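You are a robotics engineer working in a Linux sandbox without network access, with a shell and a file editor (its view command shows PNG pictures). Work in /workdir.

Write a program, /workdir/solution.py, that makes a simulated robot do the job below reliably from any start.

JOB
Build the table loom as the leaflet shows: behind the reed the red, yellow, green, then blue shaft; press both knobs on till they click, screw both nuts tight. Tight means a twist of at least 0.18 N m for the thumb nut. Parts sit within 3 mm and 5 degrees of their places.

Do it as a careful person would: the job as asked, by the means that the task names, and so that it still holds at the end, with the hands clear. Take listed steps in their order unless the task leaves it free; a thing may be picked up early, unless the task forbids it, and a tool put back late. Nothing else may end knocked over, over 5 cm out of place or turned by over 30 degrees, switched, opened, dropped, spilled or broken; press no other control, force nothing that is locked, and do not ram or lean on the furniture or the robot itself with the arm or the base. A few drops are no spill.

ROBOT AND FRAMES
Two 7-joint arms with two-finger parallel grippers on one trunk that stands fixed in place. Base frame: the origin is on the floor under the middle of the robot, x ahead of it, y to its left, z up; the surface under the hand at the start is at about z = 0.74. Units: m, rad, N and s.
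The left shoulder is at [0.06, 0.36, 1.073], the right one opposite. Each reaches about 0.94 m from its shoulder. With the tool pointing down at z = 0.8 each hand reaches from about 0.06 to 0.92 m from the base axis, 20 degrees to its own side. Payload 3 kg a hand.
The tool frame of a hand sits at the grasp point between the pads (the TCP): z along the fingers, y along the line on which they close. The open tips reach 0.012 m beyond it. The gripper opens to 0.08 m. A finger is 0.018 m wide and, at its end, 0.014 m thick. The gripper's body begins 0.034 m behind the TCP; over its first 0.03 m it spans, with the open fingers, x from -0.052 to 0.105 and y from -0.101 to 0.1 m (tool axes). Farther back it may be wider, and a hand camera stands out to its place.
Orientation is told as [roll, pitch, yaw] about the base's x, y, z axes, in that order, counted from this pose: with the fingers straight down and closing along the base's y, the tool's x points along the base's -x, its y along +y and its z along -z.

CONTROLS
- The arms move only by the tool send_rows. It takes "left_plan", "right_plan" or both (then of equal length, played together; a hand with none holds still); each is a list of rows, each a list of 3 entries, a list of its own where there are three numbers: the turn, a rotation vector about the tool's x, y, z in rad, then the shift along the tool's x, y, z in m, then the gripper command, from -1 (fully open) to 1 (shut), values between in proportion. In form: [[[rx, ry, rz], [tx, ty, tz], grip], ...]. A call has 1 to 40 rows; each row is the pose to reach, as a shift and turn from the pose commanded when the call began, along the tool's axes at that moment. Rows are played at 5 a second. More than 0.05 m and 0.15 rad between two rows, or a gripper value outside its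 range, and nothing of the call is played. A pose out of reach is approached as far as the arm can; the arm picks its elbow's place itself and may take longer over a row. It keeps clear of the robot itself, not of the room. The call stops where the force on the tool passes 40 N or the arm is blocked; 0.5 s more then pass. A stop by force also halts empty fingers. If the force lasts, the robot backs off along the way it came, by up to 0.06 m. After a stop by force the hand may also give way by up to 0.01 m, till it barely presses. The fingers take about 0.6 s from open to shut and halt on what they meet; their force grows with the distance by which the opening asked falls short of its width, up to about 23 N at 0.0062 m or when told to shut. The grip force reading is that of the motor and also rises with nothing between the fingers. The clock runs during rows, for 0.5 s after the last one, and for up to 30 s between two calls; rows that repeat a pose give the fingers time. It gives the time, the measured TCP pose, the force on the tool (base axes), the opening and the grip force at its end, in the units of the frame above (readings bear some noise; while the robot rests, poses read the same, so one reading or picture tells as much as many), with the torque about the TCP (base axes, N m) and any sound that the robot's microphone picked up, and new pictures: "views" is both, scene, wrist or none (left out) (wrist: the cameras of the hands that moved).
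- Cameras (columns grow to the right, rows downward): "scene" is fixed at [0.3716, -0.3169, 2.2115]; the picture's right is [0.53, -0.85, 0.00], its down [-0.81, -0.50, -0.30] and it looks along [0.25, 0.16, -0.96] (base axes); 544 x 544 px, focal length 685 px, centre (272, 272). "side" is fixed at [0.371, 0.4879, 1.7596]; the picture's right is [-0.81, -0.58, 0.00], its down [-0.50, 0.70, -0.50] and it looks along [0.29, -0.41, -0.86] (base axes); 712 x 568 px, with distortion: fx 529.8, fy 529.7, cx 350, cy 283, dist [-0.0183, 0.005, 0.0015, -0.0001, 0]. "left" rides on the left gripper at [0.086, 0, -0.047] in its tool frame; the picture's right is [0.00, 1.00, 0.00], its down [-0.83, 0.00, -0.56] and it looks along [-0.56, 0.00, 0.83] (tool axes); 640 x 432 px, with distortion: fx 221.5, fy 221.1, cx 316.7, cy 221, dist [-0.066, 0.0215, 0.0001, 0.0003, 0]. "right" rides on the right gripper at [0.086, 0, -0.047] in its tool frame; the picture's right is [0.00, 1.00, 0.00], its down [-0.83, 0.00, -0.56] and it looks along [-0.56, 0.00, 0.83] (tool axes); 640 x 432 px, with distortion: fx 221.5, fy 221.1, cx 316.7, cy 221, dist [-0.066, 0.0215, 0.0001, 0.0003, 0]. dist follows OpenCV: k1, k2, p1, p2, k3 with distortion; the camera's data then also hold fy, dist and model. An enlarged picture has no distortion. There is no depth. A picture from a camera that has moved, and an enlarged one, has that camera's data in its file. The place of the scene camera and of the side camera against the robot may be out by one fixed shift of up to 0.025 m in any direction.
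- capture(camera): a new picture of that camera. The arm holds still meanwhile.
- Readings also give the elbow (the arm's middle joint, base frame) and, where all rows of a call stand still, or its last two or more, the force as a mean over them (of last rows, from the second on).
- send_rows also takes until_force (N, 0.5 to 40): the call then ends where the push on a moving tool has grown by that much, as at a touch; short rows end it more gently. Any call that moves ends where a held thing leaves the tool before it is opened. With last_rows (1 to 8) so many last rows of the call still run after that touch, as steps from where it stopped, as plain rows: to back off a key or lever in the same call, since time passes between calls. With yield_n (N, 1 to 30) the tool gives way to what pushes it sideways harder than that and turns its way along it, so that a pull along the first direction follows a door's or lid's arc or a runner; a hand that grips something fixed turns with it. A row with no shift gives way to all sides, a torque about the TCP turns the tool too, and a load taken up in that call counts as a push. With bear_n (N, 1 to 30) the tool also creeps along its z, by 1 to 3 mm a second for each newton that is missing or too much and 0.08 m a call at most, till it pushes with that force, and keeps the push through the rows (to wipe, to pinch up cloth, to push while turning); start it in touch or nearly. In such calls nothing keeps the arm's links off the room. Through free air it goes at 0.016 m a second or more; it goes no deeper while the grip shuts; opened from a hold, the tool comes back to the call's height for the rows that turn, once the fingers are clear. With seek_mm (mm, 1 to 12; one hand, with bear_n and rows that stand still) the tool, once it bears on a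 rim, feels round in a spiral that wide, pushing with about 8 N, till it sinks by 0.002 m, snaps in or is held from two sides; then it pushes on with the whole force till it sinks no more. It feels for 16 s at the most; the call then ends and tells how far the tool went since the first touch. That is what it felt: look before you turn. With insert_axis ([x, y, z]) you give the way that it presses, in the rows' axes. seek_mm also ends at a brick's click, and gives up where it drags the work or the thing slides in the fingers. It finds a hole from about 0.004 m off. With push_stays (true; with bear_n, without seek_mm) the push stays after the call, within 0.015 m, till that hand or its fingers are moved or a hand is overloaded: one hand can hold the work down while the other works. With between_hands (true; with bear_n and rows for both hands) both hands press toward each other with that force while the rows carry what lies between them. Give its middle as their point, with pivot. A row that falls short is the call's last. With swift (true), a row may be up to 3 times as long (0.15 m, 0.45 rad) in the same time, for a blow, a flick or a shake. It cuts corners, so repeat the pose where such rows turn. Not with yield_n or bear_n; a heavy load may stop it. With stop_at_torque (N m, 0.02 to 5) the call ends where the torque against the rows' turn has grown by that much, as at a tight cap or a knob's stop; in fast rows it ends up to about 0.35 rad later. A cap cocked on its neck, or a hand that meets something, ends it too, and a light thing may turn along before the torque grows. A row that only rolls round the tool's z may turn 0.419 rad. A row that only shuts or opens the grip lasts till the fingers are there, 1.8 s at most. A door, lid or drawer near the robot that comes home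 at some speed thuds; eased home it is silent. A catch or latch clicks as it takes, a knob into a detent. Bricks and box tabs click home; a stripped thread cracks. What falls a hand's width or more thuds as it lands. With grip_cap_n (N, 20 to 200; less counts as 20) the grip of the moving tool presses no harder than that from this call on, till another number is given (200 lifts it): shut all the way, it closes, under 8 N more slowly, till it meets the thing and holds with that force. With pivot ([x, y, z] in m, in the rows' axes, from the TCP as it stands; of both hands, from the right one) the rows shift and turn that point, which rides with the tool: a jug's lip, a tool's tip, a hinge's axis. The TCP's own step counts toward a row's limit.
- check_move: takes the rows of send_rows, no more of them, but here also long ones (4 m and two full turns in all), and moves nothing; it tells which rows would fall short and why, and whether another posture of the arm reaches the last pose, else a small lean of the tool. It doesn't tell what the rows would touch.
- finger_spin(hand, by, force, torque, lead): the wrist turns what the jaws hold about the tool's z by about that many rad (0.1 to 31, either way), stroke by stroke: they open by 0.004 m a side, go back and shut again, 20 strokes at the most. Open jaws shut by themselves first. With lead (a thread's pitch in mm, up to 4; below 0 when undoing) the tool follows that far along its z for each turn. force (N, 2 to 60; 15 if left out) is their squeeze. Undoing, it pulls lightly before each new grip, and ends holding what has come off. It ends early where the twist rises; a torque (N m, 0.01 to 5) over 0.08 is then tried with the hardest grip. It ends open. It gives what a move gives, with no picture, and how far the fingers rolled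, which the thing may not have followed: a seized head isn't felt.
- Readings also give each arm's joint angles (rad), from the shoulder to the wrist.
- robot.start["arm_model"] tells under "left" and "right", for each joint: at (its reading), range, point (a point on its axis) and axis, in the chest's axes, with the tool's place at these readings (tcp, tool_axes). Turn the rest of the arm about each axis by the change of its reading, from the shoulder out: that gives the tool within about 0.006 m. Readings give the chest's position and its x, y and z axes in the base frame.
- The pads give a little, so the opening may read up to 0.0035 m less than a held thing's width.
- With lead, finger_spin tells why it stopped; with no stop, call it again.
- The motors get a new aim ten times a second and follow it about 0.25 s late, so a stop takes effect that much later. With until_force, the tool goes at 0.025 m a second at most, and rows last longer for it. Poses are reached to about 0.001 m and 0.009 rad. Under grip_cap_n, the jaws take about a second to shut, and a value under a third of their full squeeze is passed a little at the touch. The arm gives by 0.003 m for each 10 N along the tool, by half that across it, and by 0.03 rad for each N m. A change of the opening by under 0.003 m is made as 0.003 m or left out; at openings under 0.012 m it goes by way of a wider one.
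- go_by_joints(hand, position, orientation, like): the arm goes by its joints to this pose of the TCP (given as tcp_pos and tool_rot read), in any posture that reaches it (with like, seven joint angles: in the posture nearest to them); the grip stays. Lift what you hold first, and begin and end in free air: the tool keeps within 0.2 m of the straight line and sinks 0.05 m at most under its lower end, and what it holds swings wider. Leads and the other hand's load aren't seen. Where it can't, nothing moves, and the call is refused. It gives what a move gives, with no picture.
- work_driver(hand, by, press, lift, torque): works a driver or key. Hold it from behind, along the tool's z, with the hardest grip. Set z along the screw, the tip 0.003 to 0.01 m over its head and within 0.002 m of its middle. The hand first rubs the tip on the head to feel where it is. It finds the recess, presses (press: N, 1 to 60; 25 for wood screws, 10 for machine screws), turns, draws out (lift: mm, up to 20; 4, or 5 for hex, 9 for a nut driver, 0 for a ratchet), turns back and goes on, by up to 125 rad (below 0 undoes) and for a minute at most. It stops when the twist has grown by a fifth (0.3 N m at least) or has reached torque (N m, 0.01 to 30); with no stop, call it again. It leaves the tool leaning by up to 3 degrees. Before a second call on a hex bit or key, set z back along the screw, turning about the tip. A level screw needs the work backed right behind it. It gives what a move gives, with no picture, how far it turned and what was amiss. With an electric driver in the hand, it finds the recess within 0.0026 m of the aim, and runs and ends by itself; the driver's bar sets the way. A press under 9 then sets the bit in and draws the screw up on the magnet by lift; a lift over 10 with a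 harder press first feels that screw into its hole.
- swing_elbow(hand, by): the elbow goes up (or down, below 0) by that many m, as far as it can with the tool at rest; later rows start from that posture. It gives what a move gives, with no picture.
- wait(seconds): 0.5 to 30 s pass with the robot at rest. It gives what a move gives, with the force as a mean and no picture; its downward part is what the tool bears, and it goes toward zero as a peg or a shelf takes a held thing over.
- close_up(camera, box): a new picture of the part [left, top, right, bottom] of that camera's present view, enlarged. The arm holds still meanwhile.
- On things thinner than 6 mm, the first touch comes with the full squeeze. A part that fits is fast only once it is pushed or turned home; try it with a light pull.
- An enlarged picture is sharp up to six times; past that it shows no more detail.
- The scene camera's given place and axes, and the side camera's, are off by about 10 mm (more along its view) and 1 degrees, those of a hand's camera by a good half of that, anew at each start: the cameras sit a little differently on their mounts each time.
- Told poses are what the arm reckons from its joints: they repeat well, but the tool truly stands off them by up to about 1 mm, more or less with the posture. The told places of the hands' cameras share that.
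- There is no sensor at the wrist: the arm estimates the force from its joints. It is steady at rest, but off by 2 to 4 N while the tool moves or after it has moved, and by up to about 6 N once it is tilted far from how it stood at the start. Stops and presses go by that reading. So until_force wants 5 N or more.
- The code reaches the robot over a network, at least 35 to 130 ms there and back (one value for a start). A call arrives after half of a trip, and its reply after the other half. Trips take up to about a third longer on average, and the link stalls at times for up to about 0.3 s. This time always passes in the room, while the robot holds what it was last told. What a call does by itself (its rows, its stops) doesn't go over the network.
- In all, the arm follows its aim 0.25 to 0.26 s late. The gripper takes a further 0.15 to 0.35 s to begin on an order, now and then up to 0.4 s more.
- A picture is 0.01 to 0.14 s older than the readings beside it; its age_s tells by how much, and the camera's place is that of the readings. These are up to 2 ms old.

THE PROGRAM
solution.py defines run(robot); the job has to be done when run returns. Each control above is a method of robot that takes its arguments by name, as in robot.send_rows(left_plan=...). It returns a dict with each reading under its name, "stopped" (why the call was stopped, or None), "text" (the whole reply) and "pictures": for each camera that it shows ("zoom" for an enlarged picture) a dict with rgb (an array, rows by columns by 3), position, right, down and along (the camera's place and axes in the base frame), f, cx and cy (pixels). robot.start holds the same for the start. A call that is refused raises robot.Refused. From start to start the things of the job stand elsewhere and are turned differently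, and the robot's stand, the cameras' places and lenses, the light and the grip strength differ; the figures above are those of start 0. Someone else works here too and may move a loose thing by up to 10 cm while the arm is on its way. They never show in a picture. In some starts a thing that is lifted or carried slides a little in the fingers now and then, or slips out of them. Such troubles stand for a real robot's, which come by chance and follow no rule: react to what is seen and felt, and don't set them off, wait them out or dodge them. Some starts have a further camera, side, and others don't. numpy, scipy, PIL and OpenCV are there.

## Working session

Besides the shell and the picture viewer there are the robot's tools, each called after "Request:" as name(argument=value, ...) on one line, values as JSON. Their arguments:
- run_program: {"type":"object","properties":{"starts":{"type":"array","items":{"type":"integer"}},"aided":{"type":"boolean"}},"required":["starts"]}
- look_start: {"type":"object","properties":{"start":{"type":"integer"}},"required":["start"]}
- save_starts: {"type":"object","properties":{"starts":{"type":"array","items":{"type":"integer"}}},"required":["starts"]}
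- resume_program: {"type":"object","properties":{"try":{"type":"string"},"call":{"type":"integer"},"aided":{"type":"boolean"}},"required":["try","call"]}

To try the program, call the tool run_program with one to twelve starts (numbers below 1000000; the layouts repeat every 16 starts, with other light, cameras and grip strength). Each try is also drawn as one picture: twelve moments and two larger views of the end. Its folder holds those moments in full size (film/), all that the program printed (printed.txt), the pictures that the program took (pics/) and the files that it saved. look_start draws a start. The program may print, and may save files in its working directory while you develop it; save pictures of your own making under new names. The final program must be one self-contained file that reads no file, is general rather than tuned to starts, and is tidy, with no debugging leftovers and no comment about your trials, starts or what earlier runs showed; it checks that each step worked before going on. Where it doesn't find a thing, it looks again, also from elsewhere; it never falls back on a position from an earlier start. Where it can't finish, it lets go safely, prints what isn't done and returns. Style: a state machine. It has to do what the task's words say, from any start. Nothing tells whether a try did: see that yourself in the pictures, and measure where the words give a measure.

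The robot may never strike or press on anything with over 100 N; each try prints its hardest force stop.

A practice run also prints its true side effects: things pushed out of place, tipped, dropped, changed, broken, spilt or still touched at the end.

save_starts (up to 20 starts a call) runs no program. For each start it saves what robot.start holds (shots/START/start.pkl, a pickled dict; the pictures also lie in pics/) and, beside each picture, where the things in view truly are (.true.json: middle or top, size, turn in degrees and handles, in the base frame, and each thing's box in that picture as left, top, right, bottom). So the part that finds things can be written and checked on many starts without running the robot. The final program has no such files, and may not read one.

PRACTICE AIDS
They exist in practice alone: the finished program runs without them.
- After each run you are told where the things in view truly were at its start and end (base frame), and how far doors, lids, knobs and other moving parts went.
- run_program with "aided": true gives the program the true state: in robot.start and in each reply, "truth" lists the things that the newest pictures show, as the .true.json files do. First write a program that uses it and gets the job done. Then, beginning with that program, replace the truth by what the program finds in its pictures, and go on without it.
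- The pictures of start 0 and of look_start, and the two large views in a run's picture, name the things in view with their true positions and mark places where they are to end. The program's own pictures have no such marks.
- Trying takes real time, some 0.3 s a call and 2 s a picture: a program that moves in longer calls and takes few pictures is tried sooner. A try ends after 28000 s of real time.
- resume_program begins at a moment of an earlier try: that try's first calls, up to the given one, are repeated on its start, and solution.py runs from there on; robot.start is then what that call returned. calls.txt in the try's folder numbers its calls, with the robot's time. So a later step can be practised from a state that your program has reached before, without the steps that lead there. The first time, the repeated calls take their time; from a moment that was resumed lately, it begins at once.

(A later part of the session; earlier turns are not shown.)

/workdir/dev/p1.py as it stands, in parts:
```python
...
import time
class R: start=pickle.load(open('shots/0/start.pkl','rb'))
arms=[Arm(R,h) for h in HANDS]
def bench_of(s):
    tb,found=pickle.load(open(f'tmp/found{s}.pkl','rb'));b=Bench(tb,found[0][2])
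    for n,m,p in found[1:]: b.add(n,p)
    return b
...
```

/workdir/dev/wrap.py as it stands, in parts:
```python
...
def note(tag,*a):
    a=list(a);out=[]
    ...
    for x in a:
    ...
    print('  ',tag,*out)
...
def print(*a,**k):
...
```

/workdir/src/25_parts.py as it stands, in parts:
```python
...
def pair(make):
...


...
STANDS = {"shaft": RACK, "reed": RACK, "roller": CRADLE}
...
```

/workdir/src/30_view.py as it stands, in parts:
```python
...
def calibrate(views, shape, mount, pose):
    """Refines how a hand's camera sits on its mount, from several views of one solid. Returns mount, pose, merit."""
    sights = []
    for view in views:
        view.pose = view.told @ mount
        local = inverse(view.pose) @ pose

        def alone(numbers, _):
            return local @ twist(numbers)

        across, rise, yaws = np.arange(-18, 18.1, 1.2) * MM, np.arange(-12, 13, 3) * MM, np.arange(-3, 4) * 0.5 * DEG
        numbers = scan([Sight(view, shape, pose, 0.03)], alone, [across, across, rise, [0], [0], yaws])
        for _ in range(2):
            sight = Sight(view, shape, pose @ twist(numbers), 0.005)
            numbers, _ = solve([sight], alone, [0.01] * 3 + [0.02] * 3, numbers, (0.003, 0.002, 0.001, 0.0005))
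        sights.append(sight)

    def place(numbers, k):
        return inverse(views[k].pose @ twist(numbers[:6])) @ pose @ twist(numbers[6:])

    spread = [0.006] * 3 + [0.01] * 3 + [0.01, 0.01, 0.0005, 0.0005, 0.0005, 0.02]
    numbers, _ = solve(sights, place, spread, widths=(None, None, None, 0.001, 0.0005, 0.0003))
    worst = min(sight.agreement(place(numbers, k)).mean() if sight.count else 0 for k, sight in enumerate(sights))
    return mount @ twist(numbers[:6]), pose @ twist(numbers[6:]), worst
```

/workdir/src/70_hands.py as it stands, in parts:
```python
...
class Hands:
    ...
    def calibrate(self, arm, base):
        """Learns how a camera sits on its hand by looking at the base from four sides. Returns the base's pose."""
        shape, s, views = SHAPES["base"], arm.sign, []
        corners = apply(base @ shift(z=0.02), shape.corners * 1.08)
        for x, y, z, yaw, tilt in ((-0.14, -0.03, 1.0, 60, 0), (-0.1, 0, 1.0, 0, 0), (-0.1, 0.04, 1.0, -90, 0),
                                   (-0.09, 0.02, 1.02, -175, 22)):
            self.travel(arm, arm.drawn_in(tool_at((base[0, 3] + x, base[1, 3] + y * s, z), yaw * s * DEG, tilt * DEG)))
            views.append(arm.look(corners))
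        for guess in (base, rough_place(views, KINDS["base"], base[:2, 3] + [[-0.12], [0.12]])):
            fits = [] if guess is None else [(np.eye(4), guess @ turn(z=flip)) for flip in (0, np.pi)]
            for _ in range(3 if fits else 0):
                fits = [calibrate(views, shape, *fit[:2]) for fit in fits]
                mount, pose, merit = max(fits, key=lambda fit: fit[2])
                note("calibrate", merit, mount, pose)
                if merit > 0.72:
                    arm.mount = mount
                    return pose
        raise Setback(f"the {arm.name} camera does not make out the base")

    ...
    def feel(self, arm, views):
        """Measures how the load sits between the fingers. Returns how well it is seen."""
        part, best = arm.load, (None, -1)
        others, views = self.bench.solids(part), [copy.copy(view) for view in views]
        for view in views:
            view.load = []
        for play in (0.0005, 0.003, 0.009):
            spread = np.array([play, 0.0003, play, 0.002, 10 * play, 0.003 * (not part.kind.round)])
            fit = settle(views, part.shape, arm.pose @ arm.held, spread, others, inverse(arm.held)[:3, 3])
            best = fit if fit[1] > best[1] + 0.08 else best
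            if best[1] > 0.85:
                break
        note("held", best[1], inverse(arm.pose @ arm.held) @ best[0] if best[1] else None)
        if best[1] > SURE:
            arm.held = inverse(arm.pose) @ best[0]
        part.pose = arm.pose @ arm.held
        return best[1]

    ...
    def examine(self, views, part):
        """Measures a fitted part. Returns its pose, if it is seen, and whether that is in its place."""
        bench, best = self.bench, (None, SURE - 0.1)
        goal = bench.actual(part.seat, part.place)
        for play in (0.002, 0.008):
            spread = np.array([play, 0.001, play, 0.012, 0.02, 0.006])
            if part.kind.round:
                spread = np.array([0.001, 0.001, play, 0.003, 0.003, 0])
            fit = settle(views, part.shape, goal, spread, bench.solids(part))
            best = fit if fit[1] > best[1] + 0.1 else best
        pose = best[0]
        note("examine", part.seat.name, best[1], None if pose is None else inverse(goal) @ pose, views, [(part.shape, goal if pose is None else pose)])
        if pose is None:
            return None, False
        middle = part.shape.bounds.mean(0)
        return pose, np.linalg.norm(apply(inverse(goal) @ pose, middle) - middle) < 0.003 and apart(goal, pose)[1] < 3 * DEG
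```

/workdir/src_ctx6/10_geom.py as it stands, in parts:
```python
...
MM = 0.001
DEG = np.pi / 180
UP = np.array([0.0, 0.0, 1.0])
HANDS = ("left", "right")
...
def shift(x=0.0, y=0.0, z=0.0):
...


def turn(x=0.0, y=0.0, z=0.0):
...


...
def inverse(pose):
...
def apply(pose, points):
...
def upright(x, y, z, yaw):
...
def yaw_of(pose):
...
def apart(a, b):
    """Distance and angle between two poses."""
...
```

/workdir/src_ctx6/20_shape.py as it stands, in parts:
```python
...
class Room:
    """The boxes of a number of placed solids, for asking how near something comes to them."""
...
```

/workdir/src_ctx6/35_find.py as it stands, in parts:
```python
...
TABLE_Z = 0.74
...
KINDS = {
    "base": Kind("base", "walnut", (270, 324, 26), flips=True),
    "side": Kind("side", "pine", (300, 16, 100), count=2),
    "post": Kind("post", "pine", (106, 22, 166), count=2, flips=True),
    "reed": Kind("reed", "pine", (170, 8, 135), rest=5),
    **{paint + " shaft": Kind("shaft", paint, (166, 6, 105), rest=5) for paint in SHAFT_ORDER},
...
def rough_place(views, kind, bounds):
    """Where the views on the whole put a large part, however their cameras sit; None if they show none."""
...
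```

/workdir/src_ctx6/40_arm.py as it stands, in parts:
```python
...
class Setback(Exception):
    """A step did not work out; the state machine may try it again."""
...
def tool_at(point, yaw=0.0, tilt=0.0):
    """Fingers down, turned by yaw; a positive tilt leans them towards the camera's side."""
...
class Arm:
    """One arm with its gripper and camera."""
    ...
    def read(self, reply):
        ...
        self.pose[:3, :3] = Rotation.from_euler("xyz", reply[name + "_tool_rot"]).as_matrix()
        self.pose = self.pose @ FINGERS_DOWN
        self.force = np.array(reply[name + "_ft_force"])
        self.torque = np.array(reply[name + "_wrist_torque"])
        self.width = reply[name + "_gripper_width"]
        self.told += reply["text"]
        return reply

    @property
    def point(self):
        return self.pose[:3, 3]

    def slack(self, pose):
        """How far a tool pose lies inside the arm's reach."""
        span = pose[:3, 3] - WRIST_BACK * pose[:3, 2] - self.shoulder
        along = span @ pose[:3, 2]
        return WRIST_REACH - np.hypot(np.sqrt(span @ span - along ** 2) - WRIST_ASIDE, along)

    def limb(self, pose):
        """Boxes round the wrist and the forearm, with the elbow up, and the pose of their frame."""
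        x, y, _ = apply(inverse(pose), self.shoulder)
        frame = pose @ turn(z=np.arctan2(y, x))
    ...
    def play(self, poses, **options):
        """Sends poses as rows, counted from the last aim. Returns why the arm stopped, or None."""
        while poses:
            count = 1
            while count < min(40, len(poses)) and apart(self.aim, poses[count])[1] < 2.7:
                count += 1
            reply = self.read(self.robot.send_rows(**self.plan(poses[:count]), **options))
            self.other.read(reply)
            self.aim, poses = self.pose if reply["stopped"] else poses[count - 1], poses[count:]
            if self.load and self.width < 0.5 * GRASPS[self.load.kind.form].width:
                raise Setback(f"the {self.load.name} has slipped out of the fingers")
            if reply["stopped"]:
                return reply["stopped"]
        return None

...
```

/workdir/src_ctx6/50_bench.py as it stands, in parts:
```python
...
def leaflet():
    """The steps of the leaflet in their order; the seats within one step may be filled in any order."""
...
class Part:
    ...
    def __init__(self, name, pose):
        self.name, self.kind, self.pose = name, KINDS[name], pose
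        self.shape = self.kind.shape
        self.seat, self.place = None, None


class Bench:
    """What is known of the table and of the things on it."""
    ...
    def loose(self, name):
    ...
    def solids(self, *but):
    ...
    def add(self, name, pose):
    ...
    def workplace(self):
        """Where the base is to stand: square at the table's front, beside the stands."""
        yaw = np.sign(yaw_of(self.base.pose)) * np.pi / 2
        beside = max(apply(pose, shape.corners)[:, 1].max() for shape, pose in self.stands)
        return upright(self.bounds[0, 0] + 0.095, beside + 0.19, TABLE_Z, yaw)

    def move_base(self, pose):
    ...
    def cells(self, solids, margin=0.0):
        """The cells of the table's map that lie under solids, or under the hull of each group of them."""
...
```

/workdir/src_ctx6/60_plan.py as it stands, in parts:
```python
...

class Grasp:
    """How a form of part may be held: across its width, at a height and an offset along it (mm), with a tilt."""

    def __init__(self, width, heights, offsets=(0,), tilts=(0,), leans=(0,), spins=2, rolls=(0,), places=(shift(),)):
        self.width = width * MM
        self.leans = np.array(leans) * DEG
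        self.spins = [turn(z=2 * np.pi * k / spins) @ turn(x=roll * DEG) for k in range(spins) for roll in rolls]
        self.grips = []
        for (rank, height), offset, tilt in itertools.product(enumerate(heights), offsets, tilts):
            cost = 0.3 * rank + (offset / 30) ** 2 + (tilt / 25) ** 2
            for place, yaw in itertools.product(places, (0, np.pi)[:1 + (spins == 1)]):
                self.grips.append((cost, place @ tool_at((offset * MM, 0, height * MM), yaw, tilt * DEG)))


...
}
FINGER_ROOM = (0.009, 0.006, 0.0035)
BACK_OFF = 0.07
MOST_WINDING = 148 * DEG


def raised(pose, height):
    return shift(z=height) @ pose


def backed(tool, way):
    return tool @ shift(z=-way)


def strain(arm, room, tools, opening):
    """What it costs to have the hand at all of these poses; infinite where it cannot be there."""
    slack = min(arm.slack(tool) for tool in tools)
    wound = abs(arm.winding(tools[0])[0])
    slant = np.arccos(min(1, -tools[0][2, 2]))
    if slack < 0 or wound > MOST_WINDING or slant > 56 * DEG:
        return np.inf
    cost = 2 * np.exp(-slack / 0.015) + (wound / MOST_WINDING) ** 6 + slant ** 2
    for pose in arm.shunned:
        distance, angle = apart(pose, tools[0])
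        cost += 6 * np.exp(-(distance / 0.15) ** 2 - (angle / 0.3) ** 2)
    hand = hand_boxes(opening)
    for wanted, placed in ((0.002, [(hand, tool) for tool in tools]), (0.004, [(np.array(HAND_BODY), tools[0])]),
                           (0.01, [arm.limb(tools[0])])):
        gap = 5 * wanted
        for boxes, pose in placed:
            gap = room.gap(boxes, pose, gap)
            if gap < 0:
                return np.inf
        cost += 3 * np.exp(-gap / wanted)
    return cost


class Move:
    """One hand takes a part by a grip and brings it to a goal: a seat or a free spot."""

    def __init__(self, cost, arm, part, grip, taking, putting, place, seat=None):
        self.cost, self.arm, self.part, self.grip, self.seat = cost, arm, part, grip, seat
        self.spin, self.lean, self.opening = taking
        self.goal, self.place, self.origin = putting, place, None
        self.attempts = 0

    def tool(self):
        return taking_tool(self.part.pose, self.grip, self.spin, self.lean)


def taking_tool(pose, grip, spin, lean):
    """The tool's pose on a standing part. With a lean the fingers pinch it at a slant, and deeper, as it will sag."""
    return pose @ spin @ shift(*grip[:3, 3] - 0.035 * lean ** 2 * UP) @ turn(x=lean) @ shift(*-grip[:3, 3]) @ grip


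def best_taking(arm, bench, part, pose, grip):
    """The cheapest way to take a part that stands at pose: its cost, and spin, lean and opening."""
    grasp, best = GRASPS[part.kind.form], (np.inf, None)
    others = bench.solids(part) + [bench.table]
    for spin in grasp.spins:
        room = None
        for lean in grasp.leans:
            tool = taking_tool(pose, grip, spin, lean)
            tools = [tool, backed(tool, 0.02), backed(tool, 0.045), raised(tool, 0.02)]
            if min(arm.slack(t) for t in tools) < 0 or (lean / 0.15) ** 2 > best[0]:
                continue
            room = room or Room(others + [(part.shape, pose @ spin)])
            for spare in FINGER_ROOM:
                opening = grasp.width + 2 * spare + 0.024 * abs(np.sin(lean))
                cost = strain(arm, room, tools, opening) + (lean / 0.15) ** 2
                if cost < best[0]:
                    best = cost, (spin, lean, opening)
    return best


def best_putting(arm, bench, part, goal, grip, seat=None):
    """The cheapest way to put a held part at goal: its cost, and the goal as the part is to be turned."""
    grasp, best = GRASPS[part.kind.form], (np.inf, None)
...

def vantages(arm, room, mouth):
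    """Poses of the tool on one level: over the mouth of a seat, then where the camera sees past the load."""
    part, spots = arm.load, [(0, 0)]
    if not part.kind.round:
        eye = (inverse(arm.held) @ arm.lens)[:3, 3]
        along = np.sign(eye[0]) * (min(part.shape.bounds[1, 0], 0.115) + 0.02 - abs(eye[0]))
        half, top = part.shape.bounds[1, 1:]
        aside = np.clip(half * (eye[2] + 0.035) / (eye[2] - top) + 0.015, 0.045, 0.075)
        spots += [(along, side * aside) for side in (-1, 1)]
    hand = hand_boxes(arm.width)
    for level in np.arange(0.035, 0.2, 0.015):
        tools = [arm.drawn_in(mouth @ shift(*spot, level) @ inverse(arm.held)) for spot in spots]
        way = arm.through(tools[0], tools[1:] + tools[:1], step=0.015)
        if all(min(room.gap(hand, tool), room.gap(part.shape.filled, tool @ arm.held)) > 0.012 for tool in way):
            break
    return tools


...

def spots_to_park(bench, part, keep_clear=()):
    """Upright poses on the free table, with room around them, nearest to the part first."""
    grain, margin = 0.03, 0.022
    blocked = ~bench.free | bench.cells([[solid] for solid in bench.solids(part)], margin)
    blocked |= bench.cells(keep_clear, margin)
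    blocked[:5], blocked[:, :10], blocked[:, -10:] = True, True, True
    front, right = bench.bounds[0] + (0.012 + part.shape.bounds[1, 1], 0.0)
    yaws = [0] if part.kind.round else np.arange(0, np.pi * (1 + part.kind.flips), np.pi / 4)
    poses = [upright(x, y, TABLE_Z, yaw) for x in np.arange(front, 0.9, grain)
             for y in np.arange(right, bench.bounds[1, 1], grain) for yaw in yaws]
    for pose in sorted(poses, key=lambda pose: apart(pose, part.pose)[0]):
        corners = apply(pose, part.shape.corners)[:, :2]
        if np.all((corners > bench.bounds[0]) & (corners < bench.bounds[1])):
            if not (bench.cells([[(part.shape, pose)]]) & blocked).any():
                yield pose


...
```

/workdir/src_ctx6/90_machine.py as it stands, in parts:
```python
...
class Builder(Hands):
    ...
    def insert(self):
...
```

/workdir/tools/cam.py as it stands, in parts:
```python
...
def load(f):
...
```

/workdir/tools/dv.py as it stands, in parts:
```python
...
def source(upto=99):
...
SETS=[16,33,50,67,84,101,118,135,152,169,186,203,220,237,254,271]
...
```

```bash
cd /workdir && python3 - <<'E'
def sub(f,a,b):
    s=open(f).read();assert s.count(a)==1,(f,a,s.count(a));open(f,'w').write(s.replace(a,b))
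f='src/70_hands.py'
s=open(f).read();a=s.index('        for guess in (base, rough_place');b=s.index('        raise Setback(f"the {arm.name} camera')
s=s[:a]+'''        for _ in range(2):
            fits = [(np.eye(4), base @ turn(z=flip)) for flip in (0, np.pi)]
            for _ in range(3):
                fits = [calibrate(views, shape, *fit[:2]) for fit in fits]
            mount, pose, merit = max(fits, key=lambda fit: fit[2])
            note("calibrate", str([round(fit[2], 2) for fit in fits]), mount, pose)
            if merit > 0.72:
                arm.mount = mount
                return pose
            base = rough_place(views, KINDS["base"], base[:2, 3] + [[-0.12], [0.12]])
            if base is None:
                break
'''+s[b:]
open(f,'w').write(s)
sub(f,'''            spread = np.array([play, 0.0003, play, 0.002, 10 * play, 0.003 * (not part.kind.round)])
''','''            spread = np.array([play, 0.0003, play, 0.002, 10 * play * (part.name != "nut"), 0.003 * (not part.kind.round)])
''')
sub(f,'for play in (0.002, 0.008):','for play in (0.001, 0.003, 0.008):')
sub(f,'''        return pose, np.linalg.norm(apply(inverse(goal) @ pose, middle) - middle) < 0.003 and apart(goal, pose)[1] < 3 * DEG
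''','''        off = np.abs(apply(inverse(goal) @ pose, middle) - middle)
        return pose, np.all(off < (0.006, 0.003, 0.003)) and apart(goal, pose)[1] < 3 * DEG
''')

f='src/50_bench.py'
sub(f,'''        """Where the base is to stand: square at the table's front, beside the stands."""
        yaw = np.sign(yaw_of(self.base.pose)) * np.pi / 2
        beside = max(apply(pose, shape.corners)[:, 1].max() for shape, pose in self.stands)
        return upright(self.bounds[0, 0] + 0.095, beside + 0.19, TABLE_Z, yaw)
''','''        """Where the base has yet to go: square at the table's front, beside the stands. None once it is there."""
        yaw = np.sign(yaw_of(self.base.pose)) * np.pi / 2
        beside = max(apply(pose, shape.corners)[:, 1].max() for shape, pose in self.stands)
        goal = upright(self.bounds[0, 0] + 0.095, beside + 0.19, TABLE_Z, yaw)
        distance, angle = apart(self.base.pose, goal)
        return None if any(part.seat for part in self.parts) or (distance < 0.018 and angle < 3 * DEG) else goal

    def foreseen(self, steps, part):
        """The bench as it will be when the turn of a part has come, and the seats that are open to it."""
        later, goal = copy.copy(self), self.workplace()
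        later.parts = [known if known is part else copy.copy(known) for known in self.parts]
        later.base = later.parts[0]
        later.base.pose = self.base.pose if goal is None else goal
        for step in steps:
            seats = [seat for seat in step if seat.kind == part.name]
            if seats:
                return later, seats
            for seat in step:
                for other in later.loose(seat.kind)[:1]:
                    other.pose, other.seat = later.base.pose @ seat.pose, seat
''')

f='src/40_arm.py'
sub(f,'''            if self.load and self.width < 0.5 * GRASPS[self.load.kind.form].width:
''','''            if self.bereft:
''')
sub(f,'''    def slack(self, pose):''','''    @property
    def bereft(self):
        """Whether the fingers have lost their load."""
        return bool(self.load) and self.width < 0.5 * self.load.grasp.width

    def slack(self, pose):''')
sub('src/50_bench.py','''        self.shape = self.kind.shape
''','''        self.shape, self.grasp = self.kind.shape, GRASPS[self.kind.form]
''')

f='src/60_plan.py'
s=open(f).read()
a=s.index('class Grasp:');b=s.index('def raised(')
s=s[:a]+'''FINGER_ROOM = (0.009, 0.006, 0.0035)
BACK_OFF = 0.07
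MOST_WINDING = 148 * DEG
AWKWARD = 4.0
DETOUR = 12.0


class Grasp:
    """How a form of part may be held: across its width, at a height and an offset along it (mm), with a tilt.

    Far offsets are not firm enough for fitting. Leans and rolls let the hand come at a slant to take the part.
    rooms are the gaps that the open fingers may keep; shortfall is by how much they may stop early.
    """

    def __init__(self, width, heights, offsets=(0,), tilts=(0,), leans=(0,), spins=2, rolls=(0,), places=(shift(),),
                 rooms=FINGER_ROOM, shortfall=2):
        self.width, self.leans, self.rooms, self.shortfall = width * MM, np.array(leans) * DEG, rooms, shortfall * MM
        self.spins = [turn(z=2 * np.pi * k / spins) for k in range(spins)]
        self.rolls = [turn(x=roll * DEG) for roll in rolls]
        self.grips = []
        for (rank, height), offset, tilt in itertools.product(enumerate(heights), offsets, tilts):
            cost = 0.3 * rank + (offset / 30) ** 2 + (tilt / 25) ** 2
            for place, yaw in itertools.product(places, (0, np.pi)[:1 + (spins == 1)]):
                self.grips.append((cost, abs(offset) <= 40, place @ tool_at((offset * MM, 0, height * MM), yaw, tilt * DEG)))
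        self.grips.sort(key=first)


def first(option):
    return option[0]


def both_ways(*values):
    return (0,) + tuple(sign * value for value in values for sign in (1, -1))


GRASPS = {
    "base": Grasp(36.6, (25.5, 28), both_ways(18, 32), both_ways(10, 20, 30), spins=1,
                  places=pair(lambda s: upright(0.1167 * s, 0.014, 0, 90 * DEG))),
    "side": Grasp(16, (88, 94), both_ways(15), both_ways(10, 20, 30, 38)),
    "post": Grasp(22, (157, 164), both_ways(14, 28, 40), both_ways(10, 20, 30, 40, 48), both_ways(8), spins=1),
    "beam": Grasp(16, (16, 19), both_ways(20, 40, 70, 95), both_ways(10, 20, 30)),
    "top": Grasp(44, (14.5, 17), both_ways(20, 40, 70), both_ways(10, 20, 30)),
    "cap": Grasp(22, (27, 28.5), both_ways(20, 40, 65), both_ways(10, 20, 30)),
    "shaft": Grasp(6, (101, 104), (-12,), both_ways(10), both_ways(4, 8, 12, 16)),
    "reed": Grasp(8, (139,), both_ways(15, 30), both_ways(10), both_ways(6, 12, 16, 20, 24)),
    "roller": Grasp(31, (1, 2.5), both_ways(15), both_ways(10, 20), spins=1, rolls=both_ways(10, 12, 13, 14, 15, 16),
                    rooms=FINGER_ROOM + (0.001,), shortfall=7),
    "knob": Grasp(33, (17, 19), (0,), (0, 15, 30, 40, 45, 50), spins=24),
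    "nut": Grasp(25, (14.5, 16.5), (0,), both_ways(15, 30), spins=12),
}


'''+s[b:]
a=s.index('class Move:');b=s.index('def vantages(')
s=s[:a]+'''class Move:
    """One hand takes a part by a grip and brings it to a goal: a seat or a free spot."""

    def __init__(self, cost, arm, part, grip, taking, goal):
        self.cost, self.arm, self.part, self.grip, self.goal = cost, arm, part, grip, goal
        self.spin, self.lean, self.opening = taking
        self.origin = part.pose
        self.seat, self.place = None, None
        self.attempts, self.turned = 0, 0.0

    def tool(self):
        return taking_tool(self.origin, self.grip, self.spin, self.lean)


def taking_tool(pose, grip, spin, lean):
    """The tool's pose on a standing part. With a lean the fingers pinch it at a slant, and deeper, as it will sag."""
    return pose @ spin @ shift(*grip[:3, 3] - 0.035 * lean ** 2 * UP) @ turn(x=lean) @ shift(*-grip[:3, 3]) @ grip


def best_taking(arm, bench, part, pose, grip):
    """The cheapest way to take a part that stands at pose: its cost, and spin, lean and opening."""
    grasp, best = part.grasp, (np.inf, None)
    others = bench.solids(part) + [bench.table]
    for spin in (spin @ roll for spin in grasp.spins for roll in grasp.rolls):
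        room = None
        for lean in grasp.leans:
            tool = taking_tool(pose, grip, spin, lean)
            tools = [tool, backed(tool, 0.02), backed(tool, 0.045), raised(tool, 0.02)]
            if (lean / 0.15) ** 2 > best[0] or any(arm.slack(t) < 0 for t in tools):
                continue
            room = room or Room(others + [(part.shape, pose @ spin)])
            for spare in grasp.rooms:
                opening = grasp.width + 2 * spare + 0.024 * abs(np.sin(lean))
                cost = strain(arm, room, tools, opening) + (lean / 0.15) ** 2
                if cost < best[0]:
                    best = cost, (spin, lean, opening)
    return best


def best_putting(arm, bench, part, goal, grip, seat=None):
    """The cheapest way to put a held part at goal: its cost, and the goal as the part is to be turned."""
    grasp, best = part.grasp, (np.inf, None)
    if seat and part.name == "nut" and grip[2, 2] > -0.999:
        return best
    if seat and part.name == "knob" and goal[1, 2] * arm.sign < 0:
        return best
    room, (drop, depth) = bench.room(part), (seat.drop, seat.depth) if seat else (0, 0.01)
    for spin in grasp.spins:
        tools = [goal @ spin @ shift(z=way) @ grip for way in (drop, (drop + depth) / 2, depth + 0.01)]
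        cost = strain(arm, room, tools + [backed(tools[0], 0.03)], grasp.width + 2 * grasp.rooms[-1])
        if cost < best[0]:
            best = cost, goal @ spin
    return best


# An option is a tuple of cost, hand, grip and what has been worked out for it. Lists of options are sorted by cost.

def holds(arms, part, any_grip=False):
    return [(cost, arm, grip, None) for cost, firm, grip in part.grasp.grips if firm or any_grip for arm in arms]


def worked_out(options, work):
    """The options for which work(hand, grip) finds a way, with the cost of that way added."""
    ways = [(cost, arm, grip, *work(arm, grip)) for cost, arm, grip, _ in options]
    return sorted(((cost + extra, arm, grip, way) for cost, arm, grip, extra, way in ways if extra < np.inf), key=first)


def cheapest(options, work):
    """The option that costs least together with the way that work finds for it: that cost, the option and the way."""
    best = np.inf, None, None
    for option in options:
        if option[0] >= best[0]:
            break
        extra, way = work(*option[1:3])
        best = min(best, (option[0] + extra, option, way), key=first)
    return best


def taker(bench, part, pose):
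    return lambda arm, grip: best_taking(arm, bench, part, pose, grip)


def putter(bench, part, goal, seat=None):
    return lambda arm, grip: best_putting(arm, bench, part, goal, grip, seat)


def ways_to_seat(arms, bench, part, seat):
    return worked_out(holds(arms, part), putter(bench, part, bench.base.pose @ seat.pose, seat))


def best_move(bench, part, puttings):
    """The move for the cheapest way to put a part by which it can also be taken, or None."""
    cost, option, taking = cheapest(puttings, taker(bench, part, part.pose))
    return option and Move(cost, option[1], part, option[2], taking, option[3])


'''+s[b:]
a=s.index('def spots_to_park(')
s=s[:a]+'''def spots_to_park(bench, later, part):
    """Upright poses on the table that have room around them now and on a later bench, nearest to the part first."""
    grain, margin = 0.03, 0.022
    taken = [[solid] for solid in bench.solids(part) + later.solids(part)]
    blocked = ~bench.free | bench.cells(taken + [[(b.base.shape, b.base.pose) for b in (bench, later)]], margin)
    blocked[:5], blocked[:, :10], blocked[:, -10:] = True, True, True
    front, right = bench.bounds[0] + (0.012 + part.shape.bounds[1, 1], 0.0)
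    yaws = [0] if part.kind.round else np.arange(0, np.pi * (1 + part.kind.flips), np.pi / 4)
    poses = [upright(x, y, TABLE_Z, yaw) for x in np.arange(front, 0.9, grain)
             for y in np.arange(right, bench.bounds[1, 1], grain) for yaw in yaws]
    for pose in sorted(poses, key=lambda pose: np.linalg.norm(pose[:3, 3] - part.pose[:3, 3])):
        corners = apply(pose, part.shape.corners)[:, :2]
        if np.all((corners > bench.bounds[0]) & (corners < bench.bounds[1])):
            if not (bench.cells([[(part.shape, pose)]]) & blocked).any():
                yield pose


def parking_move(bench, later, part, takings, onward):
    """A move to a free spot from which, on the later bench, one of the onward options can follow; or None."""
    best, found = None, 0
    for spot in spots_to_park(bench, later, part):
        cost, option, goal = cheapest(takings, putter(bench, part, spot))
        prospect = cheapest(onward, taker(later, part, spot))[0] if option else np.inf
        if prospect < DETOUR + AWKWARD:
            cost += prospect + 4 * apart(spot, part.pose)[0]
            if not best or cost < best.cost:
                best = Move(cost, option[1], part, option[2], option[3], goal)
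            found += 1 if prospect < DETOUR else 0.2
            if found >= 10:
                break
    return best


def resting_place(arm, bench, origin):
    """Where a hand can set its load down: where it came from, else in another stand or on the table."""
    part = arm.load
    stands = [pose for shape, pose in bench.stands if shape is STANDS.get(part.kind.form)]
    free = [pose for pose in stands if all(apart(pose, other.pose)[0] > 0.02 for other in bench.parts)]
    for goal in itertools.chain([origin], free, spots_to_park(bench, bench, part)):
        putting = best_putting(arm, bench, part, goal, inverse(arm.held))[1]
        if putting is not None:
            return putting
    return origin


def clearing_move(arms, bench, steps):
    """Parks a part that lies in the way of the base, or that would be hard to take when its turn comes."""
    base, goal = bench.base, bench.workplace()
    swept = bench.cells([] if goal is None else [[(base.shape, base.pose), (base.shape, goal)]], 0.008)
    for part in bench.parts:
        if part is base or part.seat or part.kind.form in STANDS:
            continue
        later, seats = bench.foreseen(steps, part)
        in_way = (bench.cells([[(part.shape, part.pose)]]) & swept).any()
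        cost = np.inf if in_way else cheapest(holds(arms, part), taker(later, part, part.pose))[0]
        if cost > AWKWARD:
            takings = worked_out(holds(arms, part, any_grip=True), taker(bench, part, part.pose))
            if takings and takings[0][0] < cost - 2:
                onward = [option for seat in seats for option in ways_to_seat(arms, later, part, seat)]
                onward += [(DETOUR + option[0], *option[1:]) for option in holds(arms, part)]
                move = parking_move(bench, later, part, takings, sorted(onward, key=first))
                if move:
                    return move
    return None


def drawing_move(arms, bench):
    """The move that draws the base to where the hands reach all of the loom; None once it is there."""
    base, goal = bench.base, bench.workplace()
    return None if goal is None else best_move(bench, base, worked_out(holds(arms, base), putter(bench, base, goal)))


def fitting_move(arms, bench, seats):
    """A move for the hardest of the seats that a part can go to directly, else to a spot on the way; or None."""
    direct, relays = [], []
    for seat in seats:
        parts = bench.loose(seat.kind)
        options = ways_to_seat(arms, bench, parts[0], seat) if parts else []
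        moves = [move for move in (best_move(bench, part, options) for part in parts) if move]
        for move in sorted(moves, key=lambda move: move.cost)[:1]:
            move.seat, move.place = seat, inverse(bench.base.pose) @ move.goal
            direct.append(move)
        relays += [(part, options) for part in parts if options and part.kind.form not in STANDS]
    if direct:
        return max(direct, key=lambda move: move.cost)
    for part, options in relays:
        takings = worked_out(holds(arms, part, any_grip=True), taker(bench, part, part.pose))
        move = parking_move(bench, bench, part, takings, options)
        if move:
            return move
    return None


'''
open(f,'w').write(s)
E
cat > dev/p2.py <<'E'
"""offline full plan over layouts: p2.py [jolt] idx..."""
import sys;sys.path.insert(0,'tools')
from dv import *
exec(source(60))
import time
class R: start=pickle.load(open('shots/0/start.pkl','rb'))
arms=[Arm(R,h) for h in HANDS]
def bench_of(s):
    tb,found=pickle.load(open(f'tmp/found{s}.pkl','rb'));b=Bench(tb,found[0][2])
    for n,m,p in found[1:]: b.add(n,p)
    b.free[:]=True
    return b
def desc(m):
    g=m.grip;t=np.arctan2(g[2,0],-g[2,2])/DEG
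    return '%s%.1f(t%.0f o%.0f h%.0f%s)'%(m.arm.name[0].upper(),m.cost,t,g[0,3]*1e3,g[2,3]*1e3,' l%.0f'%(m.lean/DEG) if m.lean else '')
for k in sys.argv[1:]:
    s=SETS[int(k)];t0=time.time();b=bench_of(s);steps=leaflet();line=[]
    for n in range(45):
        op=[[x for x in st if not x.part] for st in steps if not all(x.part for x in st)]
        if not op: break
        t=time.time()
        m=clearing_move(arms,b,op) or drawing_move(arms,b) or fitting_move(arms,b,op[0])
        t=time.time()-t;tt=' %.0fs'%t if t>5 else ''
        if not m: line.append('FAIL '+op[0][0].name);break
        m.part.pose=m.goal
        if m.seat:
            m.part.seat,m.seat.part,m.part.place=m.seat,m.part,m.place
            if m.cost>3 or tt: line.append(m.seat.name.replace(' shaft','').replace(' roller','R').replace(' ','')[:9]+':'+desc(m)+tt)
        else: line.append(('PARK' if m.part is not b.base else '')+m.part.name.split()[-1]+':'+desc(m)+('@%.2f,%.2f'%tuple(m.goal[:2,3]))+tt)
    print(k,'%.0fs n%d'%(time.time()-t0,n),' '.join(line),flush=True)
E
(OMP_NUM_THREADS=1 timeout 560 python3 dev/p2.py 0 1 2 3 > tmp/pa.txt 2>&1 & OMP_NUM_THREADS=1 timeout 560 python3 dev/p2.py 11 8 9 10 > tmp/pb.txt 2>&1; wait); cat tmp/pa.txt tmp/pb.txt
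```

```text
0 11s n4 base:L0.8(t0 o117 h26)@0.61,-0.06 FAIL warp roller
1 25s n6 PARKknob:L5.9(t0 o0 h19)@0.54,0.25 PARKknob:L7.3(t0 o0 h19)@0.57,0.13 7s base:L1.7(t-10 o-117 h28)@0.61,-0.06 FAIL warp roller
2 12s n4 base:R1.7(t-10 o-117 h28)@0.61,-0.16 FAIL warp roller
3 16s n5 PARKnut:L2.3(t0 o0 h16)@0.57,0.11 base:R2.8(t-20 o-117 h28)@0.61,-0.11 FAIL warp roller
11 22s n6 PARKbeam:L2.4(t0 o0 h19)@0.78,0.13 PARKknob:L5.8(t0 o0 h19)@0.54,0.13 6s base:L2.2(t-10 o-117 h28)@0.61,-0.06 FAIL warp roller
8 10s n4 base:L0.7(t0 o-117 h26)@0.61,0.04 FAIL warp roller
9 28s n7 PARKbeam:L2.1(t0 o0 h19)@0.54,0.20 PARKknob:L6.8(t0 o0 h19)@0.60,0.08 8s PARKnut:L2.5(t0 o0 h16)@0.60,0.14 base:L1.8(t-10 o-117 h28)@0.61,-0.11 FAIL warp roller
10 19s n5 PARKknob:L6.1(t0 o0 h19)@0.54,0.16 7s base:L1.0(t0 o117 h26)@0.61,-0.06 FAIL warp roller
```

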